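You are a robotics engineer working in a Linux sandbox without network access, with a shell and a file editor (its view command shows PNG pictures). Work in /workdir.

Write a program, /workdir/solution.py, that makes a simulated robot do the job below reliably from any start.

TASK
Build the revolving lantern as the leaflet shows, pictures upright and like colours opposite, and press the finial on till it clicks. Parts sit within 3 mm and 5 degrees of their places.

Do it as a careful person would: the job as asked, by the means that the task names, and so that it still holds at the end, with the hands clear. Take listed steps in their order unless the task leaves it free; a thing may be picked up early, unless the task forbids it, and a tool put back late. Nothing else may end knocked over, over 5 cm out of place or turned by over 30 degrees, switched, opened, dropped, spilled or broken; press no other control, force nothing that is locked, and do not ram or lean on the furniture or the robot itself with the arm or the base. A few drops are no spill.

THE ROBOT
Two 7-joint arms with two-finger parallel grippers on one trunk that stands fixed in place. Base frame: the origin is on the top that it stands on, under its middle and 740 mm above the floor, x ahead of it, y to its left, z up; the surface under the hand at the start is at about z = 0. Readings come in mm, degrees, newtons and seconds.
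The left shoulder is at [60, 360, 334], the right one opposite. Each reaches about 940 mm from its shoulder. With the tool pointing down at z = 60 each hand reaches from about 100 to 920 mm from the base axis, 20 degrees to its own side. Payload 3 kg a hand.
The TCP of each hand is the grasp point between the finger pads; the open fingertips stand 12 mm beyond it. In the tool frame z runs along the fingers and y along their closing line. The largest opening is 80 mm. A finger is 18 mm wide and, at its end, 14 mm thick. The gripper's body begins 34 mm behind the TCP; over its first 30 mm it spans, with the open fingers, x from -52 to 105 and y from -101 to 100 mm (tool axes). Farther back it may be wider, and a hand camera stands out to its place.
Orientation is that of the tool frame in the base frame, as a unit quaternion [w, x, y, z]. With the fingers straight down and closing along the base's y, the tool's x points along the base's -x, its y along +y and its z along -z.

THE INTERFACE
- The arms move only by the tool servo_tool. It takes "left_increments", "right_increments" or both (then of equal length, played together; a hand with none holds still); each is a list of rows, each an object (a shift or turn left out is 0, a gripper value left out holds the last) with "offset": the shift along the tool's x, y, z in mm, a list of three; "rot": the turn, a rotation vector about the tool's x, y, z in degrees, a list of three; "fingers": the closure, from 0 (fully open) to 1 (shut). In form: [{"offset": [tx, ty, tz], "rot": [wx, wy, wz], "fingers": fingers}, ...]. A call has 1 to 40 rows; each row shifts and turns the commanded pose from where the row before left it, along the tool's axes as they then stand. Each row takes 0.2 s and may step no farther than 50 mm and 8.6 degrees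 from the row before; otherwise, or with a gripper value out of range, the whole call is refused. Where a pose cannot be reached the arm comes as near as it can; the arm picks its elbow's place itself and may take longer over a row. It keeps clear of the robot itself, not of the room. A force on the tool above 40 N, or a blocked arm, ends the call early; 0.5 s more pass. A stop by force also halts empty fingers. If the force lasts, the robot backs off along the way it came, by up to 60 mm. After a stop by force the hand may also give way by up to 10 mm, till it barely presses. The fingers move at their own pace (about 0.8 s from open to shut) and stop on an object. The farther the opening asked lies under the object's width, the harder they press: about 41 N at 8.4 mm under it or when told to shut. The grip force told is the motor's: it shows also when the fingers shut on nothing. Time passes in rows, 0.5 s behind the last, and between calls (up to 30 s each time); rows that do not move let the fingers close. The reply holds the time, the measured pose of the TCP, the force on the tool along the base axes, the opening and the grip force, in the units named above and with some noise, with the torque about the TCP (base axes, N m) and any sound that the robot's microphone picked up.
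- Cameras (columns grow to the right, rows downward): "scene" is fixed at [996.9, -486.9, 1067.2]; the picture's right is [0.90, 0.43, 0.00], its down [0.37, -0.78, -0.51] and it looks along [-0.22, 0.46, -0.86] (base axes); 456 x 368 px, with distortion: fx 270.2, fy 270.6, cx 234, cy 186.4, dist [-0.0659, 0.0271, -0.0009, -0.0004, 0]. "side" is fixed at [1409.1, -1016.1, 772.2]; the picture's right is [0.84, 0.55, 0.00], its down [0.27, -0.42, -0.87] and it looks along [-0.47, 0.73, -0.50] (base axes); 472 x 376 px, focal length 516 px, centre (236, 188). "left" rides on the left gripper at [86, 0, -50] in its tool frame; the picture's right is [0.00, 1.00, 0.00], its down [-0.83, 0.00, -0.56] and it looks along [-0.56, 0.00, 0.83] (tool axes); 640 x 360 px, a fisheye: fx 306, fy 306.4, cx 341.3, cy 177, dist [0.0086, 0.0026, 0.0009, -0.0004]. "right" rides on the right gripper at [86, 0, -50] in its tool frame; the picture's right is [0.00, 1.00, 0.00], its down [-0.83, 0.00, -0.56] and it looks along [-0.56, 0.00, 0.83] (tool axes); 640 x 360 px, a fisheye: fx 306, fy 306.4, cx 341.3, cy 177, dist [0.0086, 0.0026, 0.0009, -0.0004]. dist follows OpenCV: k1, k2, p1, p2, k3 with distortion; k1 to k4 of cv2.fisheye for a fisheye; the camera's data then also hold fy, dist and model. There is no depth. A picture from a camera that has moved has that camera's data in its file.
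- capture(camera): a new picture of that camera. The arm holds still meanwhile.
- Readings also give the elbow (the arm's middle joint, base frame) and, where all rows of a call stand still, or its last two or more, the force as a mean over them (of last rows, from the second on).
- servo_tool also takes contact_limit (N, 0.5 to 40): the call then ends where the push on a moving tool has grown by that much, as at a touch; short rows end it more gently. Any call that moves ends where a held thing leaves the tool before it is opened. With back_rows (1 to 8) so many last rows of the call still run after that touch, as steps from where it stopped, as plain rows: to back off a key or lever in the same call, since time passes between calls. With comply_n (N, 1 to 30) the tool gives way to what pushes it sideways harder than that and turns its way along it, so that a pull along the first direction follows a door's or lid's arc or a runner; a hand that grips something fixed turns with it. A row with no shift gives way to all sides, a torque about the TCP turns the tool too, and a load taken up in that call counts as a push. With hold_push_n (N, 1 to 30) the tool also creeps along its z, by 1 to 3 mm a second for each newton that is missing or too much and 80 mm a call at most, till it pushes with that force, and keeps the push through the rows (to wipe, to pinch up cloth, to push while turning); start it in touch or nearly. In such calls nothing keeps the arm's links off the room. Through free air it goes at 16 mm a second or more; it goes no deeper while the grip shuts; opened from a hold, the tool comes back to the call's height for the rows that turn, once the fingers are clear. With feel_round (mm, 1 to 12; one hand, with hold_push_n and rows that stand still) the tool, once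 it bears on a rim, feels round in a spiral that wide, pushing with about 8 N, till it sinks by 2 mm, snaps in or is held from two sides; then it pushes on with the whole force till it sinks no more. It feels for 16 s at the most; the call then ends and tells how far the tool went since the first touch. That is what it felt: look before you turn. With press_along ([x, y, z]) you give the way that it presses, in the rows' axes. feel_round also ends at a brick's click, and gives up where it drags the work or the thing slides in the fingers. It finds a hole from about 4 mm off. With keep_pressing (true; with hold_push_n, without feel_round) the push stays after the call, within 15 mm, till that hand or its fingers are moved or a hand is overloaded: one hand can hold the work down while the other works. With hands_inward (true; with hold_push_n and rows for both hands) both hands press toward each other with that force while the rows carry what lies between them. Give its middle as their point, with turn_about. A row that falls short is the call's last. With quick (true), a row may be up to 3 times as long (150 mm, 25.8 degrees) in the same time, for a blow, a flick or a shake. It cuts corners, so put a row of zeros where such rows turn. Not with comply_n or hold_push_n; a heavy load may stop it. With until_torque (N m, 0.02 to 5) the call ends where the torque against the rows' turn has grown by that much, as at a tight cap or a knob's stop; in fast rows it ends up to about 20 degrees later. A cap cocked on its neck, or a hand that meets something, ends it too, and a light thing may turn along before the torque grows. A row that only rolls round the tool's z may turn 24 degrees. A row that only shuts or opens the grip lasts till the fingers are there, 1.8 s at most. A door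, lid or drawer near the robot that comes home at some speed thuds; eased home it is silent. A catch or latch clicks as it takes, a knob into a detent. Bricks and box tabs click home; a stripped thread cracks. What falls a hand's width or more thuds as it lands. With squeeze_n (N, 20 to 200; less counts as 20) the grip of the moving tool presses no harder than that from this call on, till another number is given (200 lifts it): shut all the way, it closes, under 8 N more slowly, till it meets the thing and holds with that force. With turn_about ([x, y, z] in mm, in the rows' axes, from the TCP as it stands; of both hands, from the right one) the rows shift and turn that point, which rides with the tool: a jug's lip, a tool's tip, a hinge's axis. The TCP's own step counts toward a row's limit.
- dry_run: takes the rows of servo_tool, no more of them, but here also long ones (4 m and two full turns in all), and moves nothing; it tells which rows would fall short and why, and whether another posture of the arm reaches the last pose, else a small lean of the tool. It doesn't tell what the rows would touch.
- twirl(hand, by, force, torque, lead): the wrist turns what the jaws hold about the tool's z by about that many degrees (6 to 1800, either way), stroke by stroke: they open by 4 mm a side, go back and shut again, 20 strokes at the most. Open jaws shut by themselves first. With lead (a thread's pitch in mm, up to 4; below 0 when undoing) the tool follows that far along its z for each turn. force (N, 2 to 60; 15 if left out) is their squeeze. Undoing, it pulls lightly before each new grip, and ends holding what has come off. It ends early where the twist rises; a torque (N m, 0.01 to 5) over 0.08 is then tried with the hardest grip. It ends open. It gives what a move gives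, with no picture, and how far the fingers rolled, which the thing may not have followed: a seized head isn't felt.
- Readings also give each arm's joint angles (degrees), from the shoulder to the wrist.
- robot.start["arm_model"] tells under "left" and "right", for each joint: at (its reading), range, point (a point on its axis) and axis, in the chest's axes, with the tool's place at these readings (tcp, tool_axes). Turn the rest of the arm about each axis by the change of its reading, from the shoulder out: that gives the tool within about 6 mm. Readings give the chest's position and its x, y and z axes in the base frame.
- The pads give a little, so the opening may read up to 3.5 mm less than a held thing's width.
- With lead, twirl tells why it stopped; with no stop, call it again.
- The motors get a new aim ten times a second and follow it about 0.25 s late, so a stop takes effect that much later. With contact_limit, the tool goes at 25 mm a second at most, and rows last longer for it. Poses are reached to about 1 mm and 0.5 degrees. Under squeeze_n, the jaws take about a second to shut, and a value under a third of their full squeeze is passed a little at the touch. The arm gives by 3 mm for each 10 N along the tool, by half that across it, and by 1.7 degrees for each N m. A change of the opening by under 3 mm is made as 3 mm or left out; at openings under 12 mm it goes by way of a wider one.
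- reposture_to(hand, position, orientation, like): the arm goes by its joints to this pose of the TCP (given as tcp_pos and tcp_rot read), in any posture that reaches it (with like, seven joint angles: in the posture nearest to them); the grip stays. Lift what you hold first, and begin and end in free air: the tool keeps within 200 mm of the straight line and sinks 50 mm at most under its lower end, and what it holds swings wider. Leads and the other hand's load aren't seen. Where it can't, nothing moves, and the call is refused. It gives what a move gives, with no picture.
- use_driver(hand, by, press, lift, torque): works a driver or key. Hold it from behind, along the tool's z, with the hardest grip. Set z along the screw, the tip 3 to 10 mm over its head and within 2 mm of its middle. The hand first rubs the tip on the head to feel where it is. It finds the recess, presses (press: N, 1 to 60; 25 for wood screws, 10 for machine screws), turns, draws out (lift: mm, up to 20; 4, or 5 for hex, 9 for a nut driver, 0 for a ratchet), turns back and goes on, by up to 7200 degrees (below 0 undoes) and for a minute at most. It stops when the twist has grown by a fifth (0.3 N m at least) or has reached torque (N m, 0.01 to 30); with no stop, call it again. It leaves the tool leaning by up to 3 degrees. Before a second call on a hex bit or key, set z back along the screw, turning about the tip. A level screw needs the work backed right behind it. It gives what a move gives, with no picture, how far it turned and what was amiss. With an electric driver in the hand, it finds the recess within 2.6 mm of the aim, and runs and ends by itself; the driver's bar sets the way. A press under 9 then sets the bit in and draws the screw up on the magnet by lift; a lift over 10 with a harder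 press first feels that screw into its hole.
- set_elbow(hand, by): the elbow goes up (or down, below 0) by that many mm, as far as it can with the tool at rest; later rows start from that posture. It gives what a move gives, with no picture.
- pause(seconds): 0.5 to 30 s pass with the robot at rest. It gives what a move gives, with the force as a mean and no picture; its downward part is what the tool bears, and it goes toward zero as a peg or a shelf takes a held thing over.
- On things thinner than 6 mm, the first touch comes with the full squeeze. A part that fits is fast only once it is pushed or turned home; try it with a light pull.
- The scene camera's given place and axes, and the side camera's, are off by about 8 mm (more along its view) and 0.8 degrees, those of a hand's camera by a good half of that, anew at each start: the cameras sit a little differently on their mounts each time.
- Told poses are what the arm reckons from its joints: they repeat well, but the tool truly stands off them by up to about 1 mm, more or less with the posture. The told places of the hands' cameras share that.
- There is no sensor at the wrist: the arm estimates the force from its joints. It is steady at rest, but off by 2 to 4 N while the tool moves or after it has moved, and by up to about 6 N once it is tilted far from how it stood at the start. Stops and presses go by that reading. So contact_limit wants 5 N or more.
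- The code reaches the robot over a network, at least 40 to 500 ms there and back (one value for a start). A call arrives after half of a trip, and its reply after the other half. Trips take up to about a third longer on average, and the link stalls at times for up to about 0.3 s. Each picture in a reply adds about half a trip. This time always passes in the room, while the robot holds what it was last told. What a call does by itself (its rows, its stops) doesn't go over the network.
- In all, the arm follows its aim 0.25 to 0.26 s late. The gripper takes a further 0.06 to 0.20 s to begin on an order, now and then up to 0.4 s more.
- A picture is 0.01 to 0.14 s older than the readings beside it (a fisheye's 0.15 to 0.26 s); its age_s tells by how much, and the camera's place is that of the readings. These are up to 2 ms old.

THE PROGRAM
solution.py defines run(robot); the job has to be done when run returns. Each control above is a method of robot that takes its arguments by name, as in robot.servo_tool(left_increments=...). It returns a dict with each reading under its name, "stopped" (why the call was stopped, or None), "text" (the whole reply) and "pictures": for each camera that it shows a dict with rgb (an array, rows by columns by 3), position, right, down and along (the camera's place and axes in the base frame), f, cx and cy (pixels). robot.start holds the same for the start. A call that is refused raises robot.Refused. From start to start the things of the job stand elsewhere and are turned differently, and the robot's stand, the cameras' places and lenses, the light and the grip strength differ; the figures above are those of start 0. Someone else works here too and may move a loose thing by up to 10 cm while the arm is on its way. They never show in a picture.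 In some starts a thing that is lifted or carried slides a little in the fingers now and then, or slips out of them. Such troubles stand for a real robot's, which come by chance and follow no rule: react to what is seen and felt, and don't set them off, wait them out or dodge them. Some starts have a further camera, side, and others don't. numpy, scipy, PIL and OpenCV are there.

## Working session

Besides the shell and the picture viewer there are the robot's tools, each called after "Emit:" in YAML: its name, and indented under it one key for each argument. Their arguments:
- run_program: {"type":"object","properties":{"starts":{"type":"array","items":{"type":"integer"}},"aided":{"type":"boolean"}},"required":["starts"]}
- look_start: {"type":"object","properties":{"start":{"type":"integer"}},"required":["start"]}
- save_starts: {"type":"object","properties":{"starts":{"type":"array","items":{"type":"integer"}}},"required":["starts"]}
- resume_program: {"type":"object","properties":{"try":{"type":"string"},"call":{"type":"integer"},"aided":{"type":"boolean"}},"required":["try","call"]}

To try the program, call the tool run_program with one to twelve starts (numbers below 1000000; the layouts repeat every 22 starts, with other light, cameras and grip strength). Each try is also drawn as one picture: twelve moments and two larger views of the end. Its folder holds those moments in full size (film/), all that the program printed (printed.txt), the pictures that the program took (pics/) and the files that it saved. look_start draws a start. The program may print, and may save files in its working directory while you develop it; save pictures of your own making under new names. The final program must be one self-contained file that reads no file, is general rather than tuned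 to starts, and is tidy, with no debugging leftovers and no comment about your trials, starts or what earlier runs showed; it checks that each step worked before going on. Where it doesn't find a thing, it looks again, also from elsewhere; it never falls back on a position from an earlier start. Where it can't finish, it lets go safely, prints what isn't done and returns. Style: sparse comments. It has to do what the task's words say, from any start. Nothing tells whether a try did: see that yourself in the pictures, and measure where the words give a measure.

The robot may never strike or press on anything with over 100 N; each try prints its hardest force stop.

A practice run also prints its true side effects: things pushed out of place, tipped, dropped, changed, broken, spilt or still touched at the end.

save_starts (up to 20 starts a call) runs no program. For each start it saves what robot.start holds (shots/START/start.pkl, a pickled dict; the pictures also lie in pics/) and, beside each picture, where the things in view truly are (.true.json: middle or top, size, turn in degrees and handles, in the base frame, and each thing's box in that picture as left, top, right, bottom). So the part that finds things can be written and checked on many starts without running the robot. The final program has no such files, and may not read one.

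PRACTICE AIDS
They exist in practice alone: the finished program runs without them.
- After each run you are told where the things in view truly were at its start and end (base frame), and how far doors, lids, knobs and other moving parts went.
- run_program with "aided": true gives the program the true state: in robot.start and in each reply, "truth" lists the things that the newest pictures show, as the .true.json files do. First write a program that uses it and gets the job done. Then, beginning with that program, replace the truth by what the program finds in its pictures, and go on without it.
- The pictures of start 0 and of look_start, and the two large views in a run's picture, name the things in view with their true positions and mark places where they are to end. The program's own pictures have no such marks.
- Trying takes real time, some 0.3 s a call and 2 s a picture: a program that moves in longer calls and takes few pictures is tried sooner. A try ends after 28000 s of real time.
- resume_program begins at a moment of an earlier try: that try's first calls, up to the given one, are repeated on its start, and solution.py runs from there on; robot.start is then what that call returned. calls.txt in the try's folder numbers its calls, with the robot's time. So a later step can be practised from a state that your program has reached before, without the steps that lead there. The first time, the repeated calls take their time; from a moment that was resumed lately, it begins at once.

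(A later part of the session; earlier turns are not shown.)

Emit:
run_program:
  starts: [201,202,203,204,205,206,207,208]

```text
start 201: the program ran to its end; ended at 1029 s after 662 calls; force stops 0; side effects: none; picture: runs/091_start201/film.png
truly, at the start (base frame, mm): lantern base middle [647.0, -55.0, 11.0], turned -116.0 degrees; lantern light middle [641.0, 100.0, 9.0], turned -115.0 degrees; spindle middle [733.0, 87.0, 47.0], turned 94.0 degrees; paper drum middle [860.0, 329.0, 36.0], turned 173.0 degrees; grooved post middle [730.0, 127.0, 73.0], turned 94.0 degrees; grooved post middle [727.0, 167.0, 73.0], turned 94.0 degrees; grooved post middle [725.0, 207.0, 73.0], turned 94.0 degrees; grooved post middle [722.0, 247.0, 73.0], turned 94.0 degrees; yellow lantern panel middle [886.0, 430.0, 63.0], turned 89.0 degrees; pink lantern panel middle [852.0, 431.0, 63.0], turned 89.0 degrees; yellow lantern panel middle [814.0, 431.0, 63.0], turned 89.0 degrees; pink lantern panel middle [776.0, 432.0, 63.0], turned 89.0 degrees; top frame middle [752.0, -344.0, 18.0], turned -176.0 degrees; lantern roof middle [842.0, -157.0, 31.0], turned -12.0 degrees; finial middle [834.0, 57.0, 9.0], turned -19.0 degrees; beater middle [405.0, -194.0, 63.0], turned -90.0 degrees
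truly, at the end (base frame, mm): lantern base middle [647.0, -56.0, 11.0], turned -116.0 degrees; spindle middle [648.0, -56.0, 65.0], turned 111.0 degrees; paper drum middle [648.0, -56.0, 87.0], turned 116.0 degrees; grooved post middle [718.0, -33.0, 73.0], turned 63.0 degrees; grooved post middle [624.0, 15.0, 73.0], turned 64.0 degrees; grooved post middle [671.0, -127.0, 73.0], turned 64.0 degrees; grooved post middle [576.0, -80.0, 73.0], turned -117.0 degrees; yellow lantern panel middle [624.0, -104.0, 73.0], turned 154.0 degrees; pink lantern panel middle [601.0, -32.0, 73.0], turned 64.0 degrees; yellow lantern panel middle [671.0, -9.0, 73.0], turned -27.0 degrees; pink lantern panel middle [694.0, -80.0, 73.0], turned 63.0 degrees; top frame middle [648.0, -56.0, 134.0], turned -117.0 degrees; lantern roof middle [648.0, -56.0, 163.0], turned -27.0 degrees; finial middle [648.0, -56.0, 201.0], turned 48.0 degrees; lantern leaflet middle [546.0, -381.0, 133.0], turned 87.0 degrees; xylophone leaflet middle [559.0, 380.0, 133.0], turned -90.0 degrees
The lantern is built.

start 202: the program ran to its end; ended at 1081 s after 684 calls; force stops 0; side effects: none; picture: runs/091_start202/film.png
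truly, at the start (base frame, mm): lantern base middle [573.0, -8.0, 11.0], turned -100.0 degrees; lantern light middle [824.0, -20.0, 9.0], turned -155.0 degrees; spindle middle [731.0, 84.0, 47.0], turned 83.0 degrees; paper drum middle [854.0, 73.0, 36.0], turned 127.0 degrees; grooved post middle [736.0, 124.0, 73.0], turned 83.0 degrees; grooved post middle [741.0, 164.0, 73.0], turned 83.0 degrees; grooved post middle [745.0, 203.0, 73.0], turned 83.0 degrees; grooved post middle [750.0, 243.0, 73.0], turned 83.0 degrees; yellow lantern panel middle [823.0, 345.0, 63.0], turned 97.0 degrees; pink lantern panel middle [790.0, 341.0, 63.0], turned 97.0 degrees; yellow lantern panel middle [752.0, 336.0, 63.0], turned 97.0 degrees; pink lantern panel middle [714.0, 331.0, 63.0], turned 97.0 degrees; top frame middle [828.0, -411.0, 17.0], turned -92.0 degrees; lantern roof middle [788.0, -222.0, 31.0], turned 60.0 degrees; finial middle [716.0, -29.0, 9.0], turned -152.0 degrees; xylophone leaflet middle [559.0, 330.0, 133.0], turned -90.0 degrees
truly, at the end (base frame, mm): lantern base middle [573.0, -7.0, 11.0], turned -99.0 degrees; lantern light middle [573.0, -7.0, 27.0], turned 137.0 degrees; spindle middle [573.0, -7.0, 65.0], turned 98.0 degrees; paper drum middle [572.0, -7.0, 87.0], turned 96.0 degrees; grooved post middle [530.0, 54.0, 73.0], turned 171.0 degrees; grooved post middle [617.0, -68.0, 73.0], turned -10.0 degrees; grooved post middle [634.0, 37.0, 73.0], turned -9.0 degrees; grooved post middle [512.0, -51.0, 73.0], turned 171.0 degrees; yellow lantern panel middle [582.0, 45.0, 73.0], turned -9.0 degrees; pink lantern panel middle [625.0, -15.0, 73.0], turned -99.0 degrees; yellow lantern panel middle [565.0, -59.0, 73.0], turned 171.0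 degrees; pink lantern panel middle [521.0, 2.0, 73.0], turned -99.0 degrees; top frame middle [574.0, -7.0, 134.0], turned 81.0 degrees; lantern roof middle [574.0, -7.0, 163.0], turned 80.0 degrees; finial middle [574.0, -7.0, 201.0], turned -10.0 degrees; lantern leaflet middle [549.0, -423.0, 133.0], turned 90.0 degrees
The lantern is built.

start 203: the program ran to its end; ended at 1309 s after 735 calls; force stops 0; side effects: none; picture: runs/091_start203/film.png
truly, at the start (base frame, mm): lantern base middle [715.0, -62.0, 11.0], turned 99.0 degrees; lantern light middle [836.0, 76.0, 9.0], turned -2.0 degrees; spindle middle [734.0, 82.0, 47.0], turned 84.0 degrees; paper drum middle [853.0, 189.0, 36.0], turned 49.0 degrees; grooved post middle [738.0, 122.0, 73.0], turned 84.0 degrees; grooved post middle [742.0, 162.0, 73.0], turned 84.0 degrees; grooved post middle [746.0, 202.0, 73.0], turned 84.0 degrees; grooved post middle [750.0, 242.0, 73.0], turned 84.0 degrees; yellow lantern panel middle [846.0, 363.0, 63.0], turned 80.0 degrees; pink lantern panel middle [813.0, 369.0, 63.0], turned 80.0 degrees; yellow lantern panel middle [776.0, 376.0, 63.0], turned 80.0 degrees; pink lantern panel middle [738.0, 382.0, 63.0], turned 80.0 degrees; top frame middle [800.0, -457.0, 18.0], turned 33.0 degrees; lantern roof middle [821.0, -245.0, 31.0], turned 123.0 degrees; finial middle [854.0, -28.0, 9.0], turned -72.0 degrees; xylophone leaflet middle [559.0, 330.0, 133.0], turned -90.0 degrees
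truly, at the end (base frame, mm): lantern base middle [716.0, -66.0, 11.0], turned 100.0 degrees; lantern light middle [717.0, -66.0, 27.0], turned -38.0 degrees; spindle middle [717.0, -66.0, 65.0], turned 38.0 degrees; paper drum middle [717.0, -66.0, 87.0], turned -47.0 degrees; grooved post middle [778.0, -109.0, 73.0], turned 100.0 degrees; grooved post middle [760.0, -4.0, 73.0], turned -80.0 degrees; grooved post middle [673.0, -127.0, 73.0], turned -170.0 degrees; grooved post middle [655.0, -22.0, 73.0], turned 10.0 degrees; yellow lantern panel middle [725.0, -118.0, 73.0], turned 10.0 degrees; pink lantern panel middle [664.0, -75.0, 73.0], turned -80.0 degrees; yellow lantern panel middle [707.0, -13.0, 73.0], turned -170.0 degrees; pink lantern panel middle [769.0, -57.0, 73.0], turned 100.0 degrees; top frame middle [717.0, -66.0, 134.0], turned 100.0 degrees; lantern roof middle [718.0, -66.0, 163.0], turned 100.0 degrees; finial middle [718.0, -66.0, 201.0], turned -5.0 degrees; lantern leaflet middle [545.0, -424.0, 133.0], turned 89.0 degrees
The lantern is built.

start 204: the program ran to its end; ended at 1002 s after 693 calls; force stops 1, the hardest at 40 N; side effects: none; picture: runs/091_start204/film.png
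truly, at the start (base frame, mm): lantern base middle [654.0, 48.0, 11.0], turned 61.0 degrees; lantern light middle [859.0, -21.0, 9.0], turned -86.0 degrees; spindle middle [731.0, 197.0, 47.0], turned 90.0 degrees; paper drum middle [835.0, 261.0, 36.0], turned -163.0 degrees; grooved post middle [731.0, 237.0, 73.0], turned 90.0 degrees; grooved post middle [730.0, 277.0, 73.0], turned 90.0 degrees; grooved post middle [730.0, 317.0, 73.0], turned 90.0 degrees; grooved post middle [730.0, 357.0, 73.0], turned 90.0 degrees; yellow lantern panel middle [849.0, 464.0, 63.0], turned 99.0 degrees; pink lantern panel middle [816.0, 458.0, 63.0], turned 99.0 degrees; yellow lantern panel middle [779.0, 452.0, 63.0], turned 99.0 degrees; pink lantern panel middle [741.0, 446.0, 63.0], turned 99.0 degrees; top frame middle [771.0, -359.0, 14.0], turned 98.0 degrees; lantern roof middle [778.0, -159.0, 31.0], turned 89.0 degrees; finial middle [862.0, 88.0, 9.0], turned -146.0 degrees; beater middle [405.0, -144.0, 63.0], turned -90.0 degrees
truly, at the end (base frame, mm): lantern base middle [654.0, 47.0, 11.0], turned 61.0 degrees; lantern light middle [654.0, 46.0, 27.0], turned 168.0 degrees; spindle middle [655.0, 47.0, 65.0], turned 102.0 degrees; paper drum middle [655.0, 47.0, 87.0], turned 106.0 degrees; grooved post middle [674.0, -25.0, 73.0], turned -29.0 degrees; grooved post middle [582.0, 27.0, 73.0], turned 61.0 degrees; grooved post middle [633.0, 119.0, 73.0], turned 151.0 degrees; grooved post middle [726.0, 67.0, 73.0], turned 151.0 degrees; yellow lantern panel middle [700.0, 21.0, 73.0], turned 61.0 degrees; pink lantern panel middle [629.0, 1.0, 73.0], turned -29.0 degrees; yellow lantern panel middle [608.0, 73.0, 73.0], turned 61.0 degrees; pink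 lantern panel middle [680.0, 93.0, 73.0], turned 151.0 degrees; top frame middle [654.0, 47.0, 134.0], turned 61.0 degrees; lantern roof middle [654.0, 48.0, 163.0], turned 61.0 degrees; finial middle [654.0, 48.0, 201.0], turned 46.0 degrees; xylophone leaflet middle [559.0, 429.0, 133.0], turned -90.0 degrees
The lantern is built.

start 205: the program ran to its end; ended at 109 s after 60 calls; force stops 0; side effects: none; picture: runs/091_start205/film.png
truly, at the start (base frame, mm): lantern base middle [584.0, -95.0, 11.0], turned 8.0 degrees; lantern light middle [890.0, 123.0, 9.0], turned -115.0 degrees; spindle middle [701.0, 46.0, 47.0], turned 89.0 degrees; paper drum middle [911.0, -148.0, 36.0], turned -145.0 degrees; grooved post middle [702.0, 86.0, 73.0], turned 89.0 degrees; grooved post middle [703.0, 126.0, 73.0], turned 89.0 degrees; grooved post middle [703.0, 166.0, 73.0], turned 89.0 degrees; grooved post middle [704.0, 206.0, 73.0], turned 89.0 degrees; yellow lantern panel middle [872.0, 307.0, 63.0], turned 86.0 degrees; pink lantern panel middle [839.0, 310.0, 63.0], turned 86.0 degrees; yellow lantern panel middle [801.0, 312.0, 63.0], turned 86.0 degrees; pink lantern panel middle [763.0, 314.0, 63.0], turned 86.0 degrees; top frame middle [751.0, -462.0, 18.0], turned 64.0 degrees; lantern roof middle [751.0, -154.0, 31.0], turned 98.0 degrees; finial middle [776.0, 0.0, 9.0], turned -17.0 degrees; xylophone leaflet middle [559.0, 280.0, 133.0], turned -90.0 degrees
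truly, at the end (base frame, mm): lantern base middle [584.0, -95.0, 11.0], turned 8.0 degrees; lantern light middle [890.0, 123.0, 9.0], turned -115.0 degrees; spindle middle [701.0, 46.0, 47.0], turned 89.0 degrees; paper drum middle [911.0, -148.0, 36.0], turned -145.0 degrees; grooved post middle [702.0, 86.0, 73.0], turned 89.0 degrees; grooved post middle [703.0, 126.0, 73.0], turned 89.0 degrees; grooved post middle [703.0, 166.0, 73.0], turned 89.0 degrees; grooved post middle [704.0, 206.0, 73.0], turned 89.0 degrees; yellow lantern panel middle [872.0, 307.0, 63.0], turned 86.0 degrees; pink lantern panel middle [839.0, 310.0, 63.0], turned 86.0 degrees; yellow lantern panel middle [801.0, 312.0, 63.0], turned 86.0 degrees; pink lantern panel middle [763.0, 314.0, 63.0], turned 86.0 degrees; top frame middle [751.0, -462.0, 18.0], turned 64.0 degrees; lantern roof middle [751.0, -154.0, 31.0], turned 98.0 degrees; finial middle [776.0, 0.0, 9.0], turned -17.0 degrees; lantern leaflet middle [541.0, -445.0, 133.0], turned 90.0 degrees
Not finished, since the light is nowhere to be seen. Not built in: light, spindle, drum, post, panel, frame, roof, finial.

start 206: the program ran to its end; ended at 1049 s after 671 calls; force stops 0; side effects: none; picture: runs/091_start206/film.png
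truly, at the start (base frame, mm): lantern base middle [622.0, 99.0, 11.0], turned -119.0 degrees; lantern light middle [808.0, 253.0, 9.0], turned 117.0 degrees; spindle middle [706.0, 237.0, 47.0], turned 86.0 degrees; paper drum middle [837.0, 92.0, 36.0], turned -167.0 degrees; grooved post middle [709.0, 277.0, 73.0], turned 86.0 degrees; grooved post middle [712.0, 317.0, 73.0], turned 86.0 degrees; grooved post middle [715.0, 357.0, 73.0], turned 86.0 degrees; grooved post middle [718.0, 397.0, 73.0], turned 86.0 degrees; yellow lantern panel middle [897.0, 399.0, 63.0], turned 92.0 degrees; pink lantern panel middle [863.0, 398.0, 63.0], turned 92.0 degrees; yellow lantern panel middle [825.0, 396.0, 63.0], turned 92.0 degrees; pink lantern panel middle [787.0, 395.0, 63.0], turned 92.0 degrees; top frame middle [779.0, -351.0, 14.0], turned 159.0 degrees; lantern roof middle [796.0, -88.0, 31.0], turned 95.0 degrees; finial middle [749.0, 46.0, 9.0], turned 131.0 degrees; beater middle [405.0, -94.0, 63.0], turned -90.0 degrees
truly, at the end (base frame, mm): lantern base middle [624.0, 99.0, 11.0], turned -119.0 degrees; lantern light middle [624.0, 99.0, 27.0], turned 57.0 degrees; spindle middle [624.0, 99.0, 65.0], turned 46.0 degrees; paper drum middle [625.0, 99.0, 87.0], turned 136.0 degrees; grooved post middle [551.0, 79.0, 73.0], turned 61.0 degrees; grooved post middle [645.0, 27.0, 73.0], turned 61.0 degrees; grooved post middle [696.0, 120.0, 73.0], turned 61.0 degrees; grooved post middle [603.0, 171.0, 73.0], turned -29.0 degrees; yellow lantern panel middle [670.0, 74.0, 73.0], turned 62.0 degrees; pink lantern panel middle [599.0, 53.0, 73.0], turned -29.0 degrees; yellow lantern panel middle [578.0, 125.0, 73.0], turned 61.0 degrees; pink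 lantern panel middle [649.0, 146.0, 73.0], turned 151.0 degrees; top frame middle [624.0, 100.0, 134.0], turned 151.0 degrees; lantern roof middle [624.0, 100.0, 163.0], turned 61.0 degrees; finial middle [624.0, 100.0, 201.0], turned 76.0 degrees; xylophone leaflet middle [559.0, 480.0, 133.0], turned -90.0 degrees
The lantern is built.

start 207: the program ran to its end; ended at 1551 s after 814 calls; force stops 0; side effects: none; picture: runs/091_start207/film.png
truly, at the start (base frame, mm): lantern base middle [701.0, -13.0, 11.0], turned 84.0 degrees; lantern light middle [891.0, 448.0, 9.0], turned -101.0 degrees; spindle middle [736.0, 113.0, 47.0], turned 99.0 degrees; paper drum middle [866.0, 14.0, 36.0], turned 85.0 degrees; grooved post middle [729.0, 153.0, 73.0], turned 99.0 degrees; grooved post middle [722.0, 192.0, 73.0], turned 99.0 degrees; grooved post middle [716.0, 232.0, 73.0], turned 99.0 degrees; grooved post middle [709.0, 271.0, 73.0], turned 99.0 degrees; yellow lantern panel middle [818.0, 427.0, 63.0], turned 94.0 degrees; pink lantern panel middle [784.0, 424.0, 63.0], turned 94.0 degrees; yellow lantern panel middle [746.0, 422.0, 63.0], turned 94.0 degrees; pink lantern panel middle [708.0, 419.0, 63.0], turned 94.0 degrees; top frame middle [795.0, -424.0, 15.0], turned -60.0 degrees; lantern roof middle [747.0, -178.0, 31.0], turned 94.0 degrees; finial middle [903.0, -174.0, 9.0], turned 35.0 degrees; lantern leaflet middle [551.0, -380.0, 133.0], turned 90.0 degrees
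truly, at the end (base frame, mm): lantern base middle [702.0, -13.0, 11.0], turned 84.0 degrees; lantern light middle [701.0, -12.0, 27.0], turned -88.0 degrees; spindle middle [702.0, -12.0, 65.0], turned 115.0 degrees; paper drum middle [702.0, -12.0, 87.0], turned 38.0 degrees; grooved post middle [654.0, 45.0, 73.0], turned 174.0 degrees; grooved post middle [643.0, -60.0, 73.0], turned 84.0 degrees; grooved post middle [760.0, 35.0, 73.0], turned 84.0 degrees; grooved post middle [749.0, -71.0, 73.0], turned -96.0 degrees; yellow lantern panel middle [706.0, 39.0, 73.0], turned -6.0 degrees; pink lantern panel middle [754.0, -18.0, 73.0], turned 84.0 degrees; yellow lantern panel middle [696.0, -65.0, 73.0], turned -6.0 degrees; pink lantern panel middle [649.0, -7.0, 73.0], turned 84.0 degrees; top frame middle [701.0, -12.0, 134.0], turned -96.0 degrees; lantern roof middle [702.0, -13.0, 163.0], turned 84.0 degrees; finial middle [702.0, -13.0, 201.0], turned -111.0 degrees; xylophone leaflet middle [559.0, 380.0, 133.0], turned -90.0 degrees
The lantern is built.

start 208: the program ran to its end; ended at 1089 s after 750 calls; force stops 0; side effects: none; picture: runs/091_start208/film.png
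truly, at the start (base frame, mm): lantern base middle [670.0, -1.0, 11.0], turned -83.0 degrees; lantern light middle [829.0, 328.0, 9.0], turned 37.0 degrees; spindle middle [709.0, 134.0, 47.0], turned 83.0 degrees; paper drum middle [837.0, 229.0, 36.0], turned -146.0 degrees; grooved post middle [714.0, 173.0, 73.0], turned 83.0 degrees; grooved post middle [719.0, 213.0, 73.0], turned 83.0 degrees; grooved post middle [724.0, 253.0, 73.0], turned 83.0 degrees; grooved post middle [729.0, 292.0, 73.0], turned 83.0 degrees; yellow lantern panel middle [873.0, 449.0, 63.0], turned 103.0 degrees; pink lantern panel middle [840.0, 442.0, 63.0], turned 103.0 degrees; yellow lantern panel middle [803.0, 433.0, 63.0], turned 103.0 degrees; pink lantern panel middle [766.0, 425.0, 63.0], turned 103.0 degrees; top frame middle [838.0, -427.0, 14.0], turned -94.0 degrees; lantern roof middle [743.0, -200.0, 31.0], turned 89.0 degrees; finial middle [900.0, -238.0, 9.0], turned 71.0 degrees; lantern leaflet middle [556.0, -374.0, 133.0], turned 88.0 degrees
truly, at the end (base frame, mm): lantern base middle [670.0, 0.0, 11.0], turned -83.0 degrees; lantern light middle [671.0, 1.0, 27.0], turned 149.0 degrees; spindle middle [670.0, 1.0, 65.0], turned 113.0 degrees; paper drum middle [670.0, 1.0, 87.0], turned -78.0 degrees; grooved post middle [729.0, -46.0, 73.0], turned 7.0 degrees; grooved post middle [610.0, 46.0, 73.0], turned 97.0 degrees; grooved post middle [716.0, 59.0, 73.0], turned 8.0 degrees; grooved post middle [624.0, -59.0, 73.0], turned 98.0 degrees; yellow lantern panel middle [617.0, -7.0, 73.0], turned -82.0 degrees; pink lantern panel middle [677.0, -52.0, 73.0], turned 7.0 degrees; yellow lantern panel middle [722.0, 7.0, 73.0], turned -83.0 degrees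; pink lantern panel middle [663.0, 53.0, 73.0], turned -173.0 degrees; top frame middle [670.0, 0.0, 134.0], turned -83.0 degrees; lantern roof middle [671.0, -1.0, 163.0], turned 97.0 degrees; finial middle [671.0, -1.0, 201.0], turned -98.0 degrees; xylophone leaflet middle [559.0, 380.0, 133.0], turned -90.0 degrees
The lantern is built.
```

View /workdir/runs/091_start205/film.png

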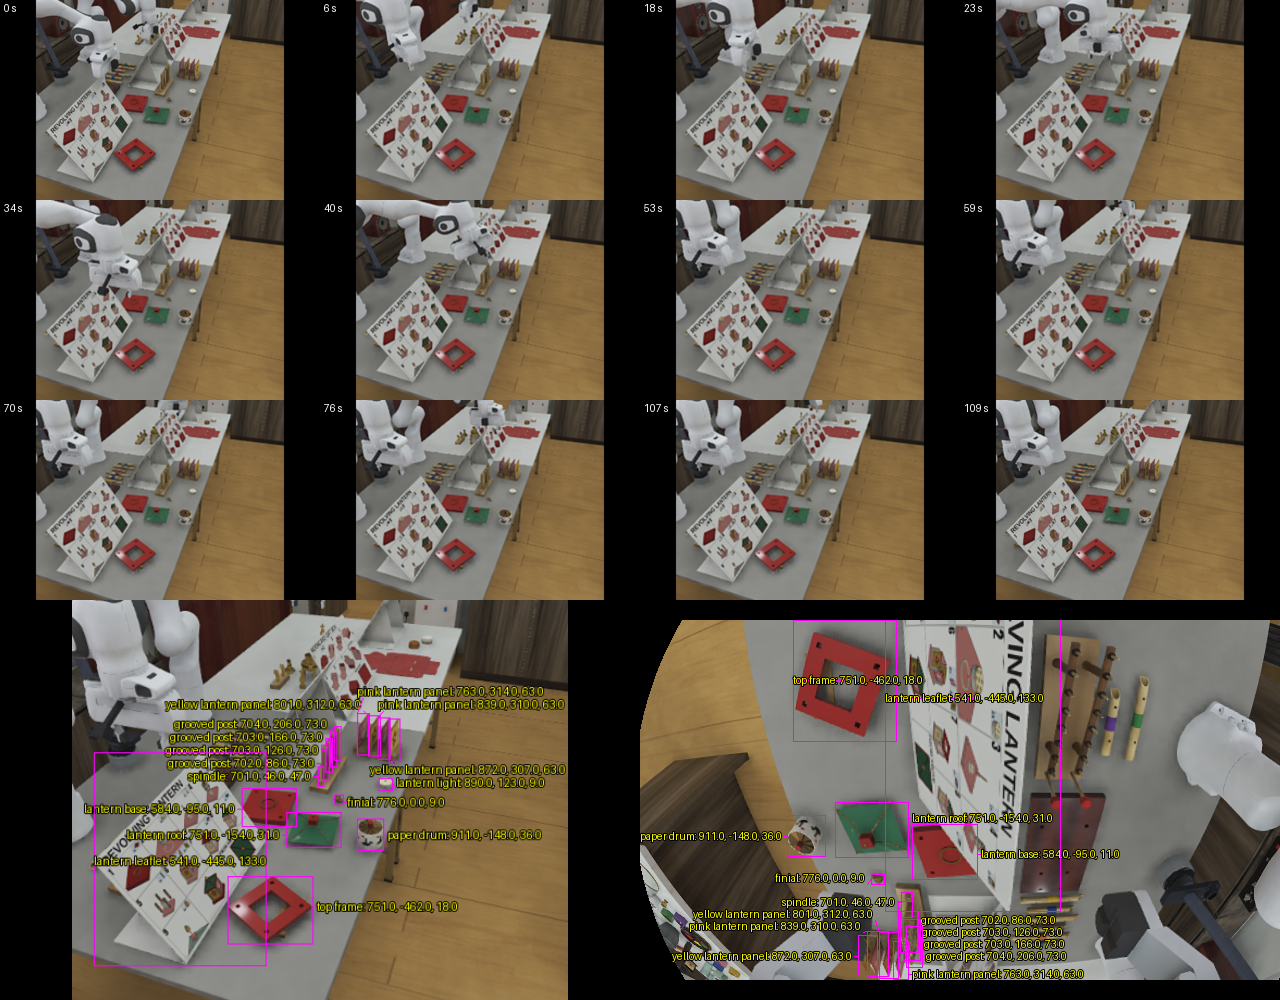

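```bash
cd /workdir; ls runs/091_start205/ runs/091_start205/pics | head -80; sed -n '340,645p' solution.py
```

```text
runs/091_start205/:
calls.txt
film
film.png
pics
printed.txt
solution.py

runs/091_start205/pics:
000_left.json
000_left.png
000_right.json
000_right.png
000_scene.json
000_scene.png
000_side.json
000_side.png
018_right.json
018_right.png
023_right.json
023_right.png
028_right.json
028_right.png
031_right.json
031_right.png
036_right.json
036_right.png
040_right.json
040_right.png
050_left.json
050_left.png
055_left.json
055_left.png
060_left.json
060_left.png
064_left.json
064_left.png
069_left.json
069_left.png
072_left.json
072_left.png
    return placed(T, SHAPES[kind_of(name)])


# ---------------------------------------------------------------- pictures

def ramp(x, start, end):
    return np.clip((x - start) / (end - start), 0, 1)


def likeness(paint, rgb):
    """How well colours, given relative to the table's grey, match a paint (0 to 1)."""
    r, g, b = np.moveaxis(np.maximum(rgb, .05), -1, 0)
    warm, blue, bright = np.log(r / g), np.log(b / g), np.maximum(r, g)
    if paint in ('red', 'lacquer'):
        return ramp(warm, .4, .75) * ramp(blue, -.35, -.2) * ramp(bright, .3, .45)
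    if paint == 'maroon':
        return ramp(warm, .14, .32) * ramp(blue, -.25, -.14)
    if paint == 'slit':
        return ramp(warm, .36, .18)
    if paint == 'green':
        return ramp(warm, -.15, -.35)
    if paint in ('wood', 'timber', 'gold', 'fan'):
        return ramp(blue, -.1, -.22) * ramp(warm, 0, .08) * ramp(warm, .8, .55)
    if paint == 'cream':
        return ramp(bright, 1.15, 1.4) * ramp(blue, -.02, -.06) * ramp(warm, .2, .1)
    if paint == 'ivory':
        return ramp(blue, -.04, -.09) * ramp(warm, .18, .11) * ramp(bright, .5, .7)
    if paint == 'colour':
        return ramp(np.hypot(warm, blue), .2, .3)
    if paint == 'white':
        return ramp(np.minimum(g, b), .85, 1.3)
    if paint == 'dark':
        return ramp(bright, .95, .65)
    if paint == 'black':
        return ramp(bright, .6, .35)
    if paint == 'pink':
        return ramp(warm, .2, .3) * ramp(warm, .75, .6) * ramp(blue, -.16, .06) * ramp(bright, .55, .75)
    if paint == 'yellow':
        return ramp(blue, -.48, -.62) * ramp(warm, .6, .45) * ramp(warm, -.15, -.05) * ramp(bright, .55, .75)
    if paint == 'print':
        return np.maximum(ramp(warm, .25, .4), ramp(blue, -.5, -.65))
    return ramp(np.hypot(warm, blue), .2, .1) * ramp(bright, .5, .7)


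CAMERA = pose(86, 0, -50, pitch=-34)


def finger_boxes(gap):
    return [s for y in (-1, 1) for s in (box(9.5, 8, -8, 13, 0, y * (gap / 2 + 7.5)),
                                         box(11, 14, -36, -8, 0, y * (gap / 2 + 15)))]


class View:
    """A picture from a hand's fisheye camera."""

    def __init__(self, picture, hand, tool, gap):
        self.hand, self.tool, self.rgb = hand, tool, picture['rgb']
        self.told = np.eye(4)
        self.told[:3, :3] = Rotation.from_matrix(
            np.array([picture['right'], picture['down'], picture['along']], float).T).as_matrix()
        # The place told with the picture wanders against that of the tool, so it is not used.
        self.told[:3, 3] = (tool @ CAMERA)[:3, 3]
        self.pose, self.slack = self.told, 0.
        self.focal = np.array([picture['f'], picture.get('fy', picture['f'])])
        self.centre = np.array([picture['cx'], picture['cy']])
        self.lens = np.r_[picture['dist'][3::-1], 1]
        self.size = np.array(self.rgb.shape[1::-1])
        self.fingers = placed(tool, finger_boxes(gap))
        self.image = None

    @property
    def eye(self):
        return self.pose[:3, 3]

    def project(self, points):
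        X = (points - self.eye) @ self.pose[:3, :3]
        r = np.hypot(X[..., 0], X[..., 1]) + 1e-9
        angle = np.minimum(np.arctan2(r, X[..., 2]), 1.5)
        return X[..., :2] * (angle * np.polyval(self.lens, angle**2) / r)[..., None] * self.focal + self.centre

    def local_rays(self, pixels):
        x = (pixels - self.centre) / self.focal
        angle = radius = np.linalg.norm(x, axis=-1) + 1e-9
        for _ in range(4):
            angle = radius / np.polyval(self.lens, angle**2)
        return np.concatenate([x * (np.sin(angle) / radius)[..., None], np.cos(angle)[..., None]], -1)

    def rays(self, pixels):
        return self.local_rays(pixels) @ self.pose[:3, :3].T

    def shows(self, pixels, margin=3):
        inside = ((pixels > margin) & (pixels < self.size - 1 - margin)).all(-1)
        return inside & (np.linalg.norm((pixels - self.centre) / self.focal, axis=-1) < 1.04)

    def sees(self, points, solids=(), slack=3.):
        distance = np.linalg.norm(points - self.eye, axis=1)
        first = cast(self.fingers + list(solids), self.eye, unit(points - self.eye)).min(0)
        return self.shows(self.project(points)) & (first > distance - slack)

    def read(self, image, pixels):
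        pixels = pixels.astype(np.float32)
        return cv2.remap(image, pixels[..., 0], pixels[..., 1], cv2.INTER_LINEAR, borderMode=cv2.BORDER_REPLICATE)

    def colours(self, points):
        return self.read(self.image, self.project(points)[None])[0]

    def balance(self, grey):
        """Scales the colours by the table's grey, or by the one given if too little of the table shows."""
        table = grid(np.arange(660, 930, 10), np.arange(-550, 450, 10), [0])
        pixels = self.project(table)
        seen = self.read(self.rgb, pixels[None])[0][self.sees(table)].astype(float)
        seen = seen[np.ptp(seen, axis=1) < .2 * seen.max(1)]
        if len(seen) > 150:
            grey = np.median(seen, 0)
        self.image = cv2.GaussianBlur((self.rgb / grey).astype(np.float32), (0, 0), .6)
        return grey


def grid(*axes):
    return np.array(list(itertools.product(*axes)), float)


# ---------------------------------------------------------------- finding parts

def spots(paint, weight, z, points):
    return [(paint, z, x, y, weight / len(points)) for x, y in points]


def circle(r, n=12, x=0.):
    a = np.arange(n) * 2 * np.pi / n
    return np.c_[x + r * np.cos(a), r * np.sin(a)]


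def outline(hx, hy, n=5):
    t = np.linspace(-.85, .85, n)
    return np.vstack([grid(t * hx, (-hy, hy)), grid((-hx, hx), t * hy)])


# Turns to try, and the colours expected (weight over 0) or not (under 0) around a part on the table.
PROBES = {
    'base': (range(0, 90, 5), spots('red', .5, 18, outline(63, 63)) + spots('red', .5, 18, outline(30, 30, 3))
             + spots('red', -.7, 18, outline(82, 82))),
    'frame': (range(0, 90, 5), spots('red', .5, 24, outline(62, 62)) + spots('red', .5, 24, outline(43, 43))
              + spots('red', -.6, 24, outline(82, 82)) + spots('red', -.6, 24, outline(15, 15, 2))),
    'roof': (range(0, 90, 5), spots('green', .7, 12, outline(57, 57)) + spots('red', .3, 54, circle(7, 6))
             + spots('green', -.7, 12, outline(71, 71))),
    'light': ([0], spots('cream', 1, 18, np.vstack([circle(9), circle(16)])) + spots('cream', -1, 18, circle(27))),
    'drum': ([0], spots('fan', .7, 54, circle(24, 17)) + spots('red', .5, 72, circle(3, 4))
             + spots('fan', -.5, 54, circle(41, 17))),
    'finial': (range(0, 360, 15), spots('wood', .5, 10, circle(7, 8)) + spots('wood', .5, 6, circle(3.5, 6, 13))
               + spots('wood', -.8, 10, circle(28, 16, 4)) + spots('wood', -.4, 10, circle(15, 8)[2:7])
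               + spots('red', -1, 10, circle(16, 8, 4)) + spots('green', -1, 10, circle(16, 8, 4))),
    'post stand': (range(0, 360, 3), spots('wood', .7, 18, outline(94, 24, 7))
                   + spots('wood', .3, 120, grid(POST_SLOTS, [0])) + spots('wood', -.7, 18, outline(110, 40, 7))),
    'panel stand': (range(0, 180, 4), spots('print', .4, 110, grid((-40, -20, 0, 20, 40), PANEL_SLOTS))
                    + spots('print', .6, 54, grid((-40, -20, 0, 20, 40), PANEL_SLOTS))
                    + spots('print', -.7, 110, outline(60, 68)) + spots('red', -.5, 18, outline(30, 36))),
    'leaflet': (np.arange(-21, 21.1, 1.5), [p for inset, weight in ((6, .5), (-6, -.5)) for p in
                spots('white', weight, 2, grid([96 - inset], np.linspace(-200, 200, 21)))
                + spots('white', weight, 2, grid(range(-10, 91, 10), (inset - 210, 210 - inset)))]),
}


TINTS = {'light': 'cream', 'spindle': 'wood', 'drum': 'fan', 'post': 'wood', 'panel': 'pink', 'frame': 'red',
         'roof': 'green', 'finial': 'wood'}


class Maps:
    """Several views laid over each other on level planes."""
    CELL, MARGIN = 2, 130

    def __init__(self, views, solids, x_range=(440, 960), y_range=(-720, 1000)):
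        self.views, self.solids, self.layers = views, solids, {}
        self.xs, self.ys = (np.arange(*r, self.CELL, dtype=np.float32) for r in (x_range, y_range))
        self.depths, self.proofs, self.plain = [], [], []
        for v in views:
            pixels = np.stack(np.meshgrid(*(np.arange(0, n + 4, 4.) for n in v.size)), -1)
            rays = v.rays(pixels)
            hits = cast(v.fingers + solids, v.eye, rays.reshape(-1, 3)).reshape(-1, *pixels.shape[:2])
            depth = hits.min(0)
            traits = np.array([(s.paint == 'wood', s.half[0] > 20) for s in v.fingers + solids])
            wooden, broad = traits.T[:, hits.argmin(0)]
            self.depths.append(np.where(v.shows(pixels), np.minimum(depth, 650), 0).astype(np.float32))
            ahead = v.eye[0] - v.eye[2] * rays[..., 0] / np.minimum(rays[..., 2], -.01)
            on_table = (ahead > 480) & (ahead < 930)
            proof = np.where(np.isfinite(depth), .35 + np.where(wooden, np.where(broad, .35, -.35), 0), on_table)
            self.proofs.append(cv2.erode(proof.astype(np.float32), None))
            # Before a wooden stand, a wooden part shows by its edges alone.
            relief = cv2.morphologyEx(v.image[..., 1], cv2.MORPH_GRADIENT, np.ones((7, 7))) / (v.image[..., 1] + .1)
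            self.plain.append(v.read(np.float32(wooden & broad), np.indices(v.size).T / 4) * ramp(relief, .25, .1))

    def plane(self, z):
        """For each view, where it shows the cells at a height, and how much it counts there."""
        points = np.stack(np.meshgrid(self.xs, self.ys, [z]), -1)[:, :, 0]
        for v, depth in zip(self.views, self.depths):
            pixels, distance = v.project(points).astype(np.float32), np.linalg.norm(points - v.eye, axis=-1)
            weight = (v.read(depth, pixels / 4) > distance - 5) * np.minimum(300 / distance, 1)
            yield pixels, weight.astype(np.float32)

    def layer(self, paint, z):
        if (paint, z) not in self.layers:
            total = weights = 0
            for v, (pixels, weight) in zip(self.views, self.plane(z)):
                like = v.read(likeness(paint, v.image).astype(np.float32), pixels)
                total, weights = total + like * weight, weights + weight
            self.layers[paint, z] = np.pad(cv2.GaussianBlur(total / (weights + .1), (0, 0), .8), self.MARGIN)
        return self.layers[paint, z]

    def clutter(self):
        """Low blocks wherever something coloured shows beside the known things."""
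        layer = self.layer('colour', 10)[self.MARGIN:-self.MARGIN, self.MARGIN:-self.MARGIN]
        rows, columns = np.nonzero(cv2.erode(layer, np.ones((3, 3))) > .6)
        points = np.c_[self.xs[columns], self.ys[rows], np.full((len(rows), 2), [10, 0])]
        cells = np.unique(np.rint(points[clearances(self.solids, points) > 9, :2] / 16), axis=0) * 16
        return [box(10, 10, 0, 10, x, y) for x, y in cells]

    def find(self, kind, count=1, floor=0, apart=40):
        """The best places for a part that stands upright at a height, as (score, pose)."""
        yaws, probes = PROBES[kind]
        best = np.full((len(self.ys), len(self.xs)), -9, np.float32)
        turn = np.zeros_like(best)
        for yaw in yaws:
            score, R = np.zeros_like(best), pose(yaw=yaw)[:2, :2]
            for paint, z, x, y, weight in probes:
                i, j = np.rint(R @ [x, y] / self.CELL).astype(int) + self.MARGIN
                window = self.layer(paint, floor + z)[j:j + len(self.ys), i:i + len(self.xs)]
                score = cv2.scaleAdd(window, weight, score)
            turn[score > best] = yaw
            best = np.maximum(best, score)
        found = []
        for _ in range(count):
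            j, i = np.unravel_index(best.argmax(), best.shape)
            found.append((float(best[j, i]), pose(self.xs[i], self.ys[j], floor, turn[j, i])))
            best[np.hypot(self.xs - self.xs[i], self.ys[:, None] - self.ys[j]) < apart] = -9
        return found

    def find_panels(self, tint):
        """Poses of panels that would show as the largest patches of a tint."""
        corners = np.array([(-48, 0, 0), (48, 0, 0), (48, 109, 0), (-48, 109, 0)], float)
        for v in self.views:
            mask = cv2.morphologyEx(np.uint8(likeness(tint, v.image) > .5), cv2.MORPH_CLOSE, np.ones((7, 7)))
            patches = cv2.findContours(mask, cv2.RETR_EXTERNAL, cv2.CHAIN_APPROX_NONE)[0]
            for patch in sorted(patches, key=cv2.contourArea)[-2:]:
                rays = v.local_rays(patch[:, 0])
                hull = cv2.convexHull(np.float32(rays[:, :2] / rays[:, 2:]))
                polygons = (cv2.approxPolyDP(hull, slack, True) for slack in np.geomspace(.005, 9, 60))
                quad = next(polygon for polygon in polygons if len(polygon) < 5)
                for turn in range(2 * (len(quad) == 4 and cv2.contourArea(patch) > 600)):
                    _, turns, shifts, _ = cv2.solvePnPGeneric(corners, np.roll(quad, turn, 0), np.eye(3), None,
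                                                              flags=cv2.SOLVEPNP_IPPE)
                    for r, t in zip(turns, shifts):
                        yield v.pose @ twist(np.r_[t[:, 0], np.degrees(r[:, 0])]) @ pose(roll=-90)

    def unexplained(self, paint, heights):
        """How surely each cell (x, y, z) holds a paint; it proves most where the bare table should show."""
        likes = [np.float32(likeness(paint, v.image) * (1 - plain * (paint == 'wood')))
                 for v, plain in zip(self.views, self.plain)]
        space = []
        for z in heights:
            total = weights = 0
            for v, like, proof, (pixels, weight) in zip(self.views, likes, self.proofs, self.plane(z)):
                like = v.read(like, pixels)
                weight = weight * (1 - like * (1 - v.read(proof, pixels / 4)))
                total, weights = total + like * weight, weights + weight
            space.append((total / (weights + .6 + z / 200)).T**2)
        return np.pad(np.stack(space, -1), 1)

    def find_fallen(self, kind, tint, count=16):
        """The best poses for a part at any slant, as (score, pose): random ones are bred to fill its paint."""
        space, middle = self.unexplained(tint, range(0, 190, self.CELL)), middle_of(kind)
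        corner, random = np.array([self.xs[0], self.ys[0], 0]) - self.CELL, np.random.default_rng(0)
        cells = np.argwhere(space > .02)
        space[tuple(cells.T)] *= clearances(self.solids, np.c_[corner + self.CELL * cells, np.ones(len(cells))], 2) > 0
        points = middle + random.uniform(-85, 85, (200000, 3))
        tinted = [s for s in SHAPES[kind] if s.paint not in (None, 'red', 'maroon', 'gold')]
        gaps = clearances(tinted, np.c_[points, np.zeros(len(points))])
        inside = random.permutation(points[np.argsort(gaps)[:max(40, (gaps < 0).sum())]])
        probes = np.vstack([inside[:40], points[(gaps > 7) & (gaps < 10)][:40]]) - middle

        def scores(R, t):
            at = np.rint((probes @ R.as_matrix().transpose(0, 2, 1) + t[:, None] - corner) / self.CELL).astype(int)
            return space[tuple(np.clip(at, 0, np.array(space.shape) - 1).T)].T @ np.repeat([1, -.8], 40) / 40

        if not space.any():
            return []
        odds = space[tuple(cells.T)].astype(float)**2 + 1e-9
        t = corner + self.CELL * random.choice(cells, 200 * 300, p=odds / odds.sum()).astype(float)
        R = Rotation.from_quat(random.normal(size=(len(t), 4)))
        best = np.argsort(-np.concatenate([scores(R[k], t[k]) for k in np.split(np.arange(len(t)), 20)]))[:200]
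        R, t = R[best], t[best]
        for spread in np.geomspace(8, .7, 16):
            each, jitter = np.repeat(np.arange(len(t)), 30), random.normal(0, spread, (len(t) * 30, 6))
            jitter[::30] = 0
            R, t = Rotation.from_rotvec(1.3 * jitter[:, 3:], degrees=True) * R[each], t[each] + jitter[:, :3]
            values = scores(R, t).reshape(-1, 30)
            best = 30 * np.arange(len(values)) + values.argmax(1)
            R, t = R[best], t[best]
        found = []
        for k in np.argsort(-values.max(1)):
            T = twist(np.r_[t[k], R[k].as_rotvec(degrees=True)]) @ moved(np.eye(4), -middle)
            if all(np.abs(apply(T - other, [middle, 2 * middle])).max() > 7 for _, other in found):
                found.append((values[k].max(), T))
        return found[:count]


# ---------------------------------------------------------------- fitting outlines
```

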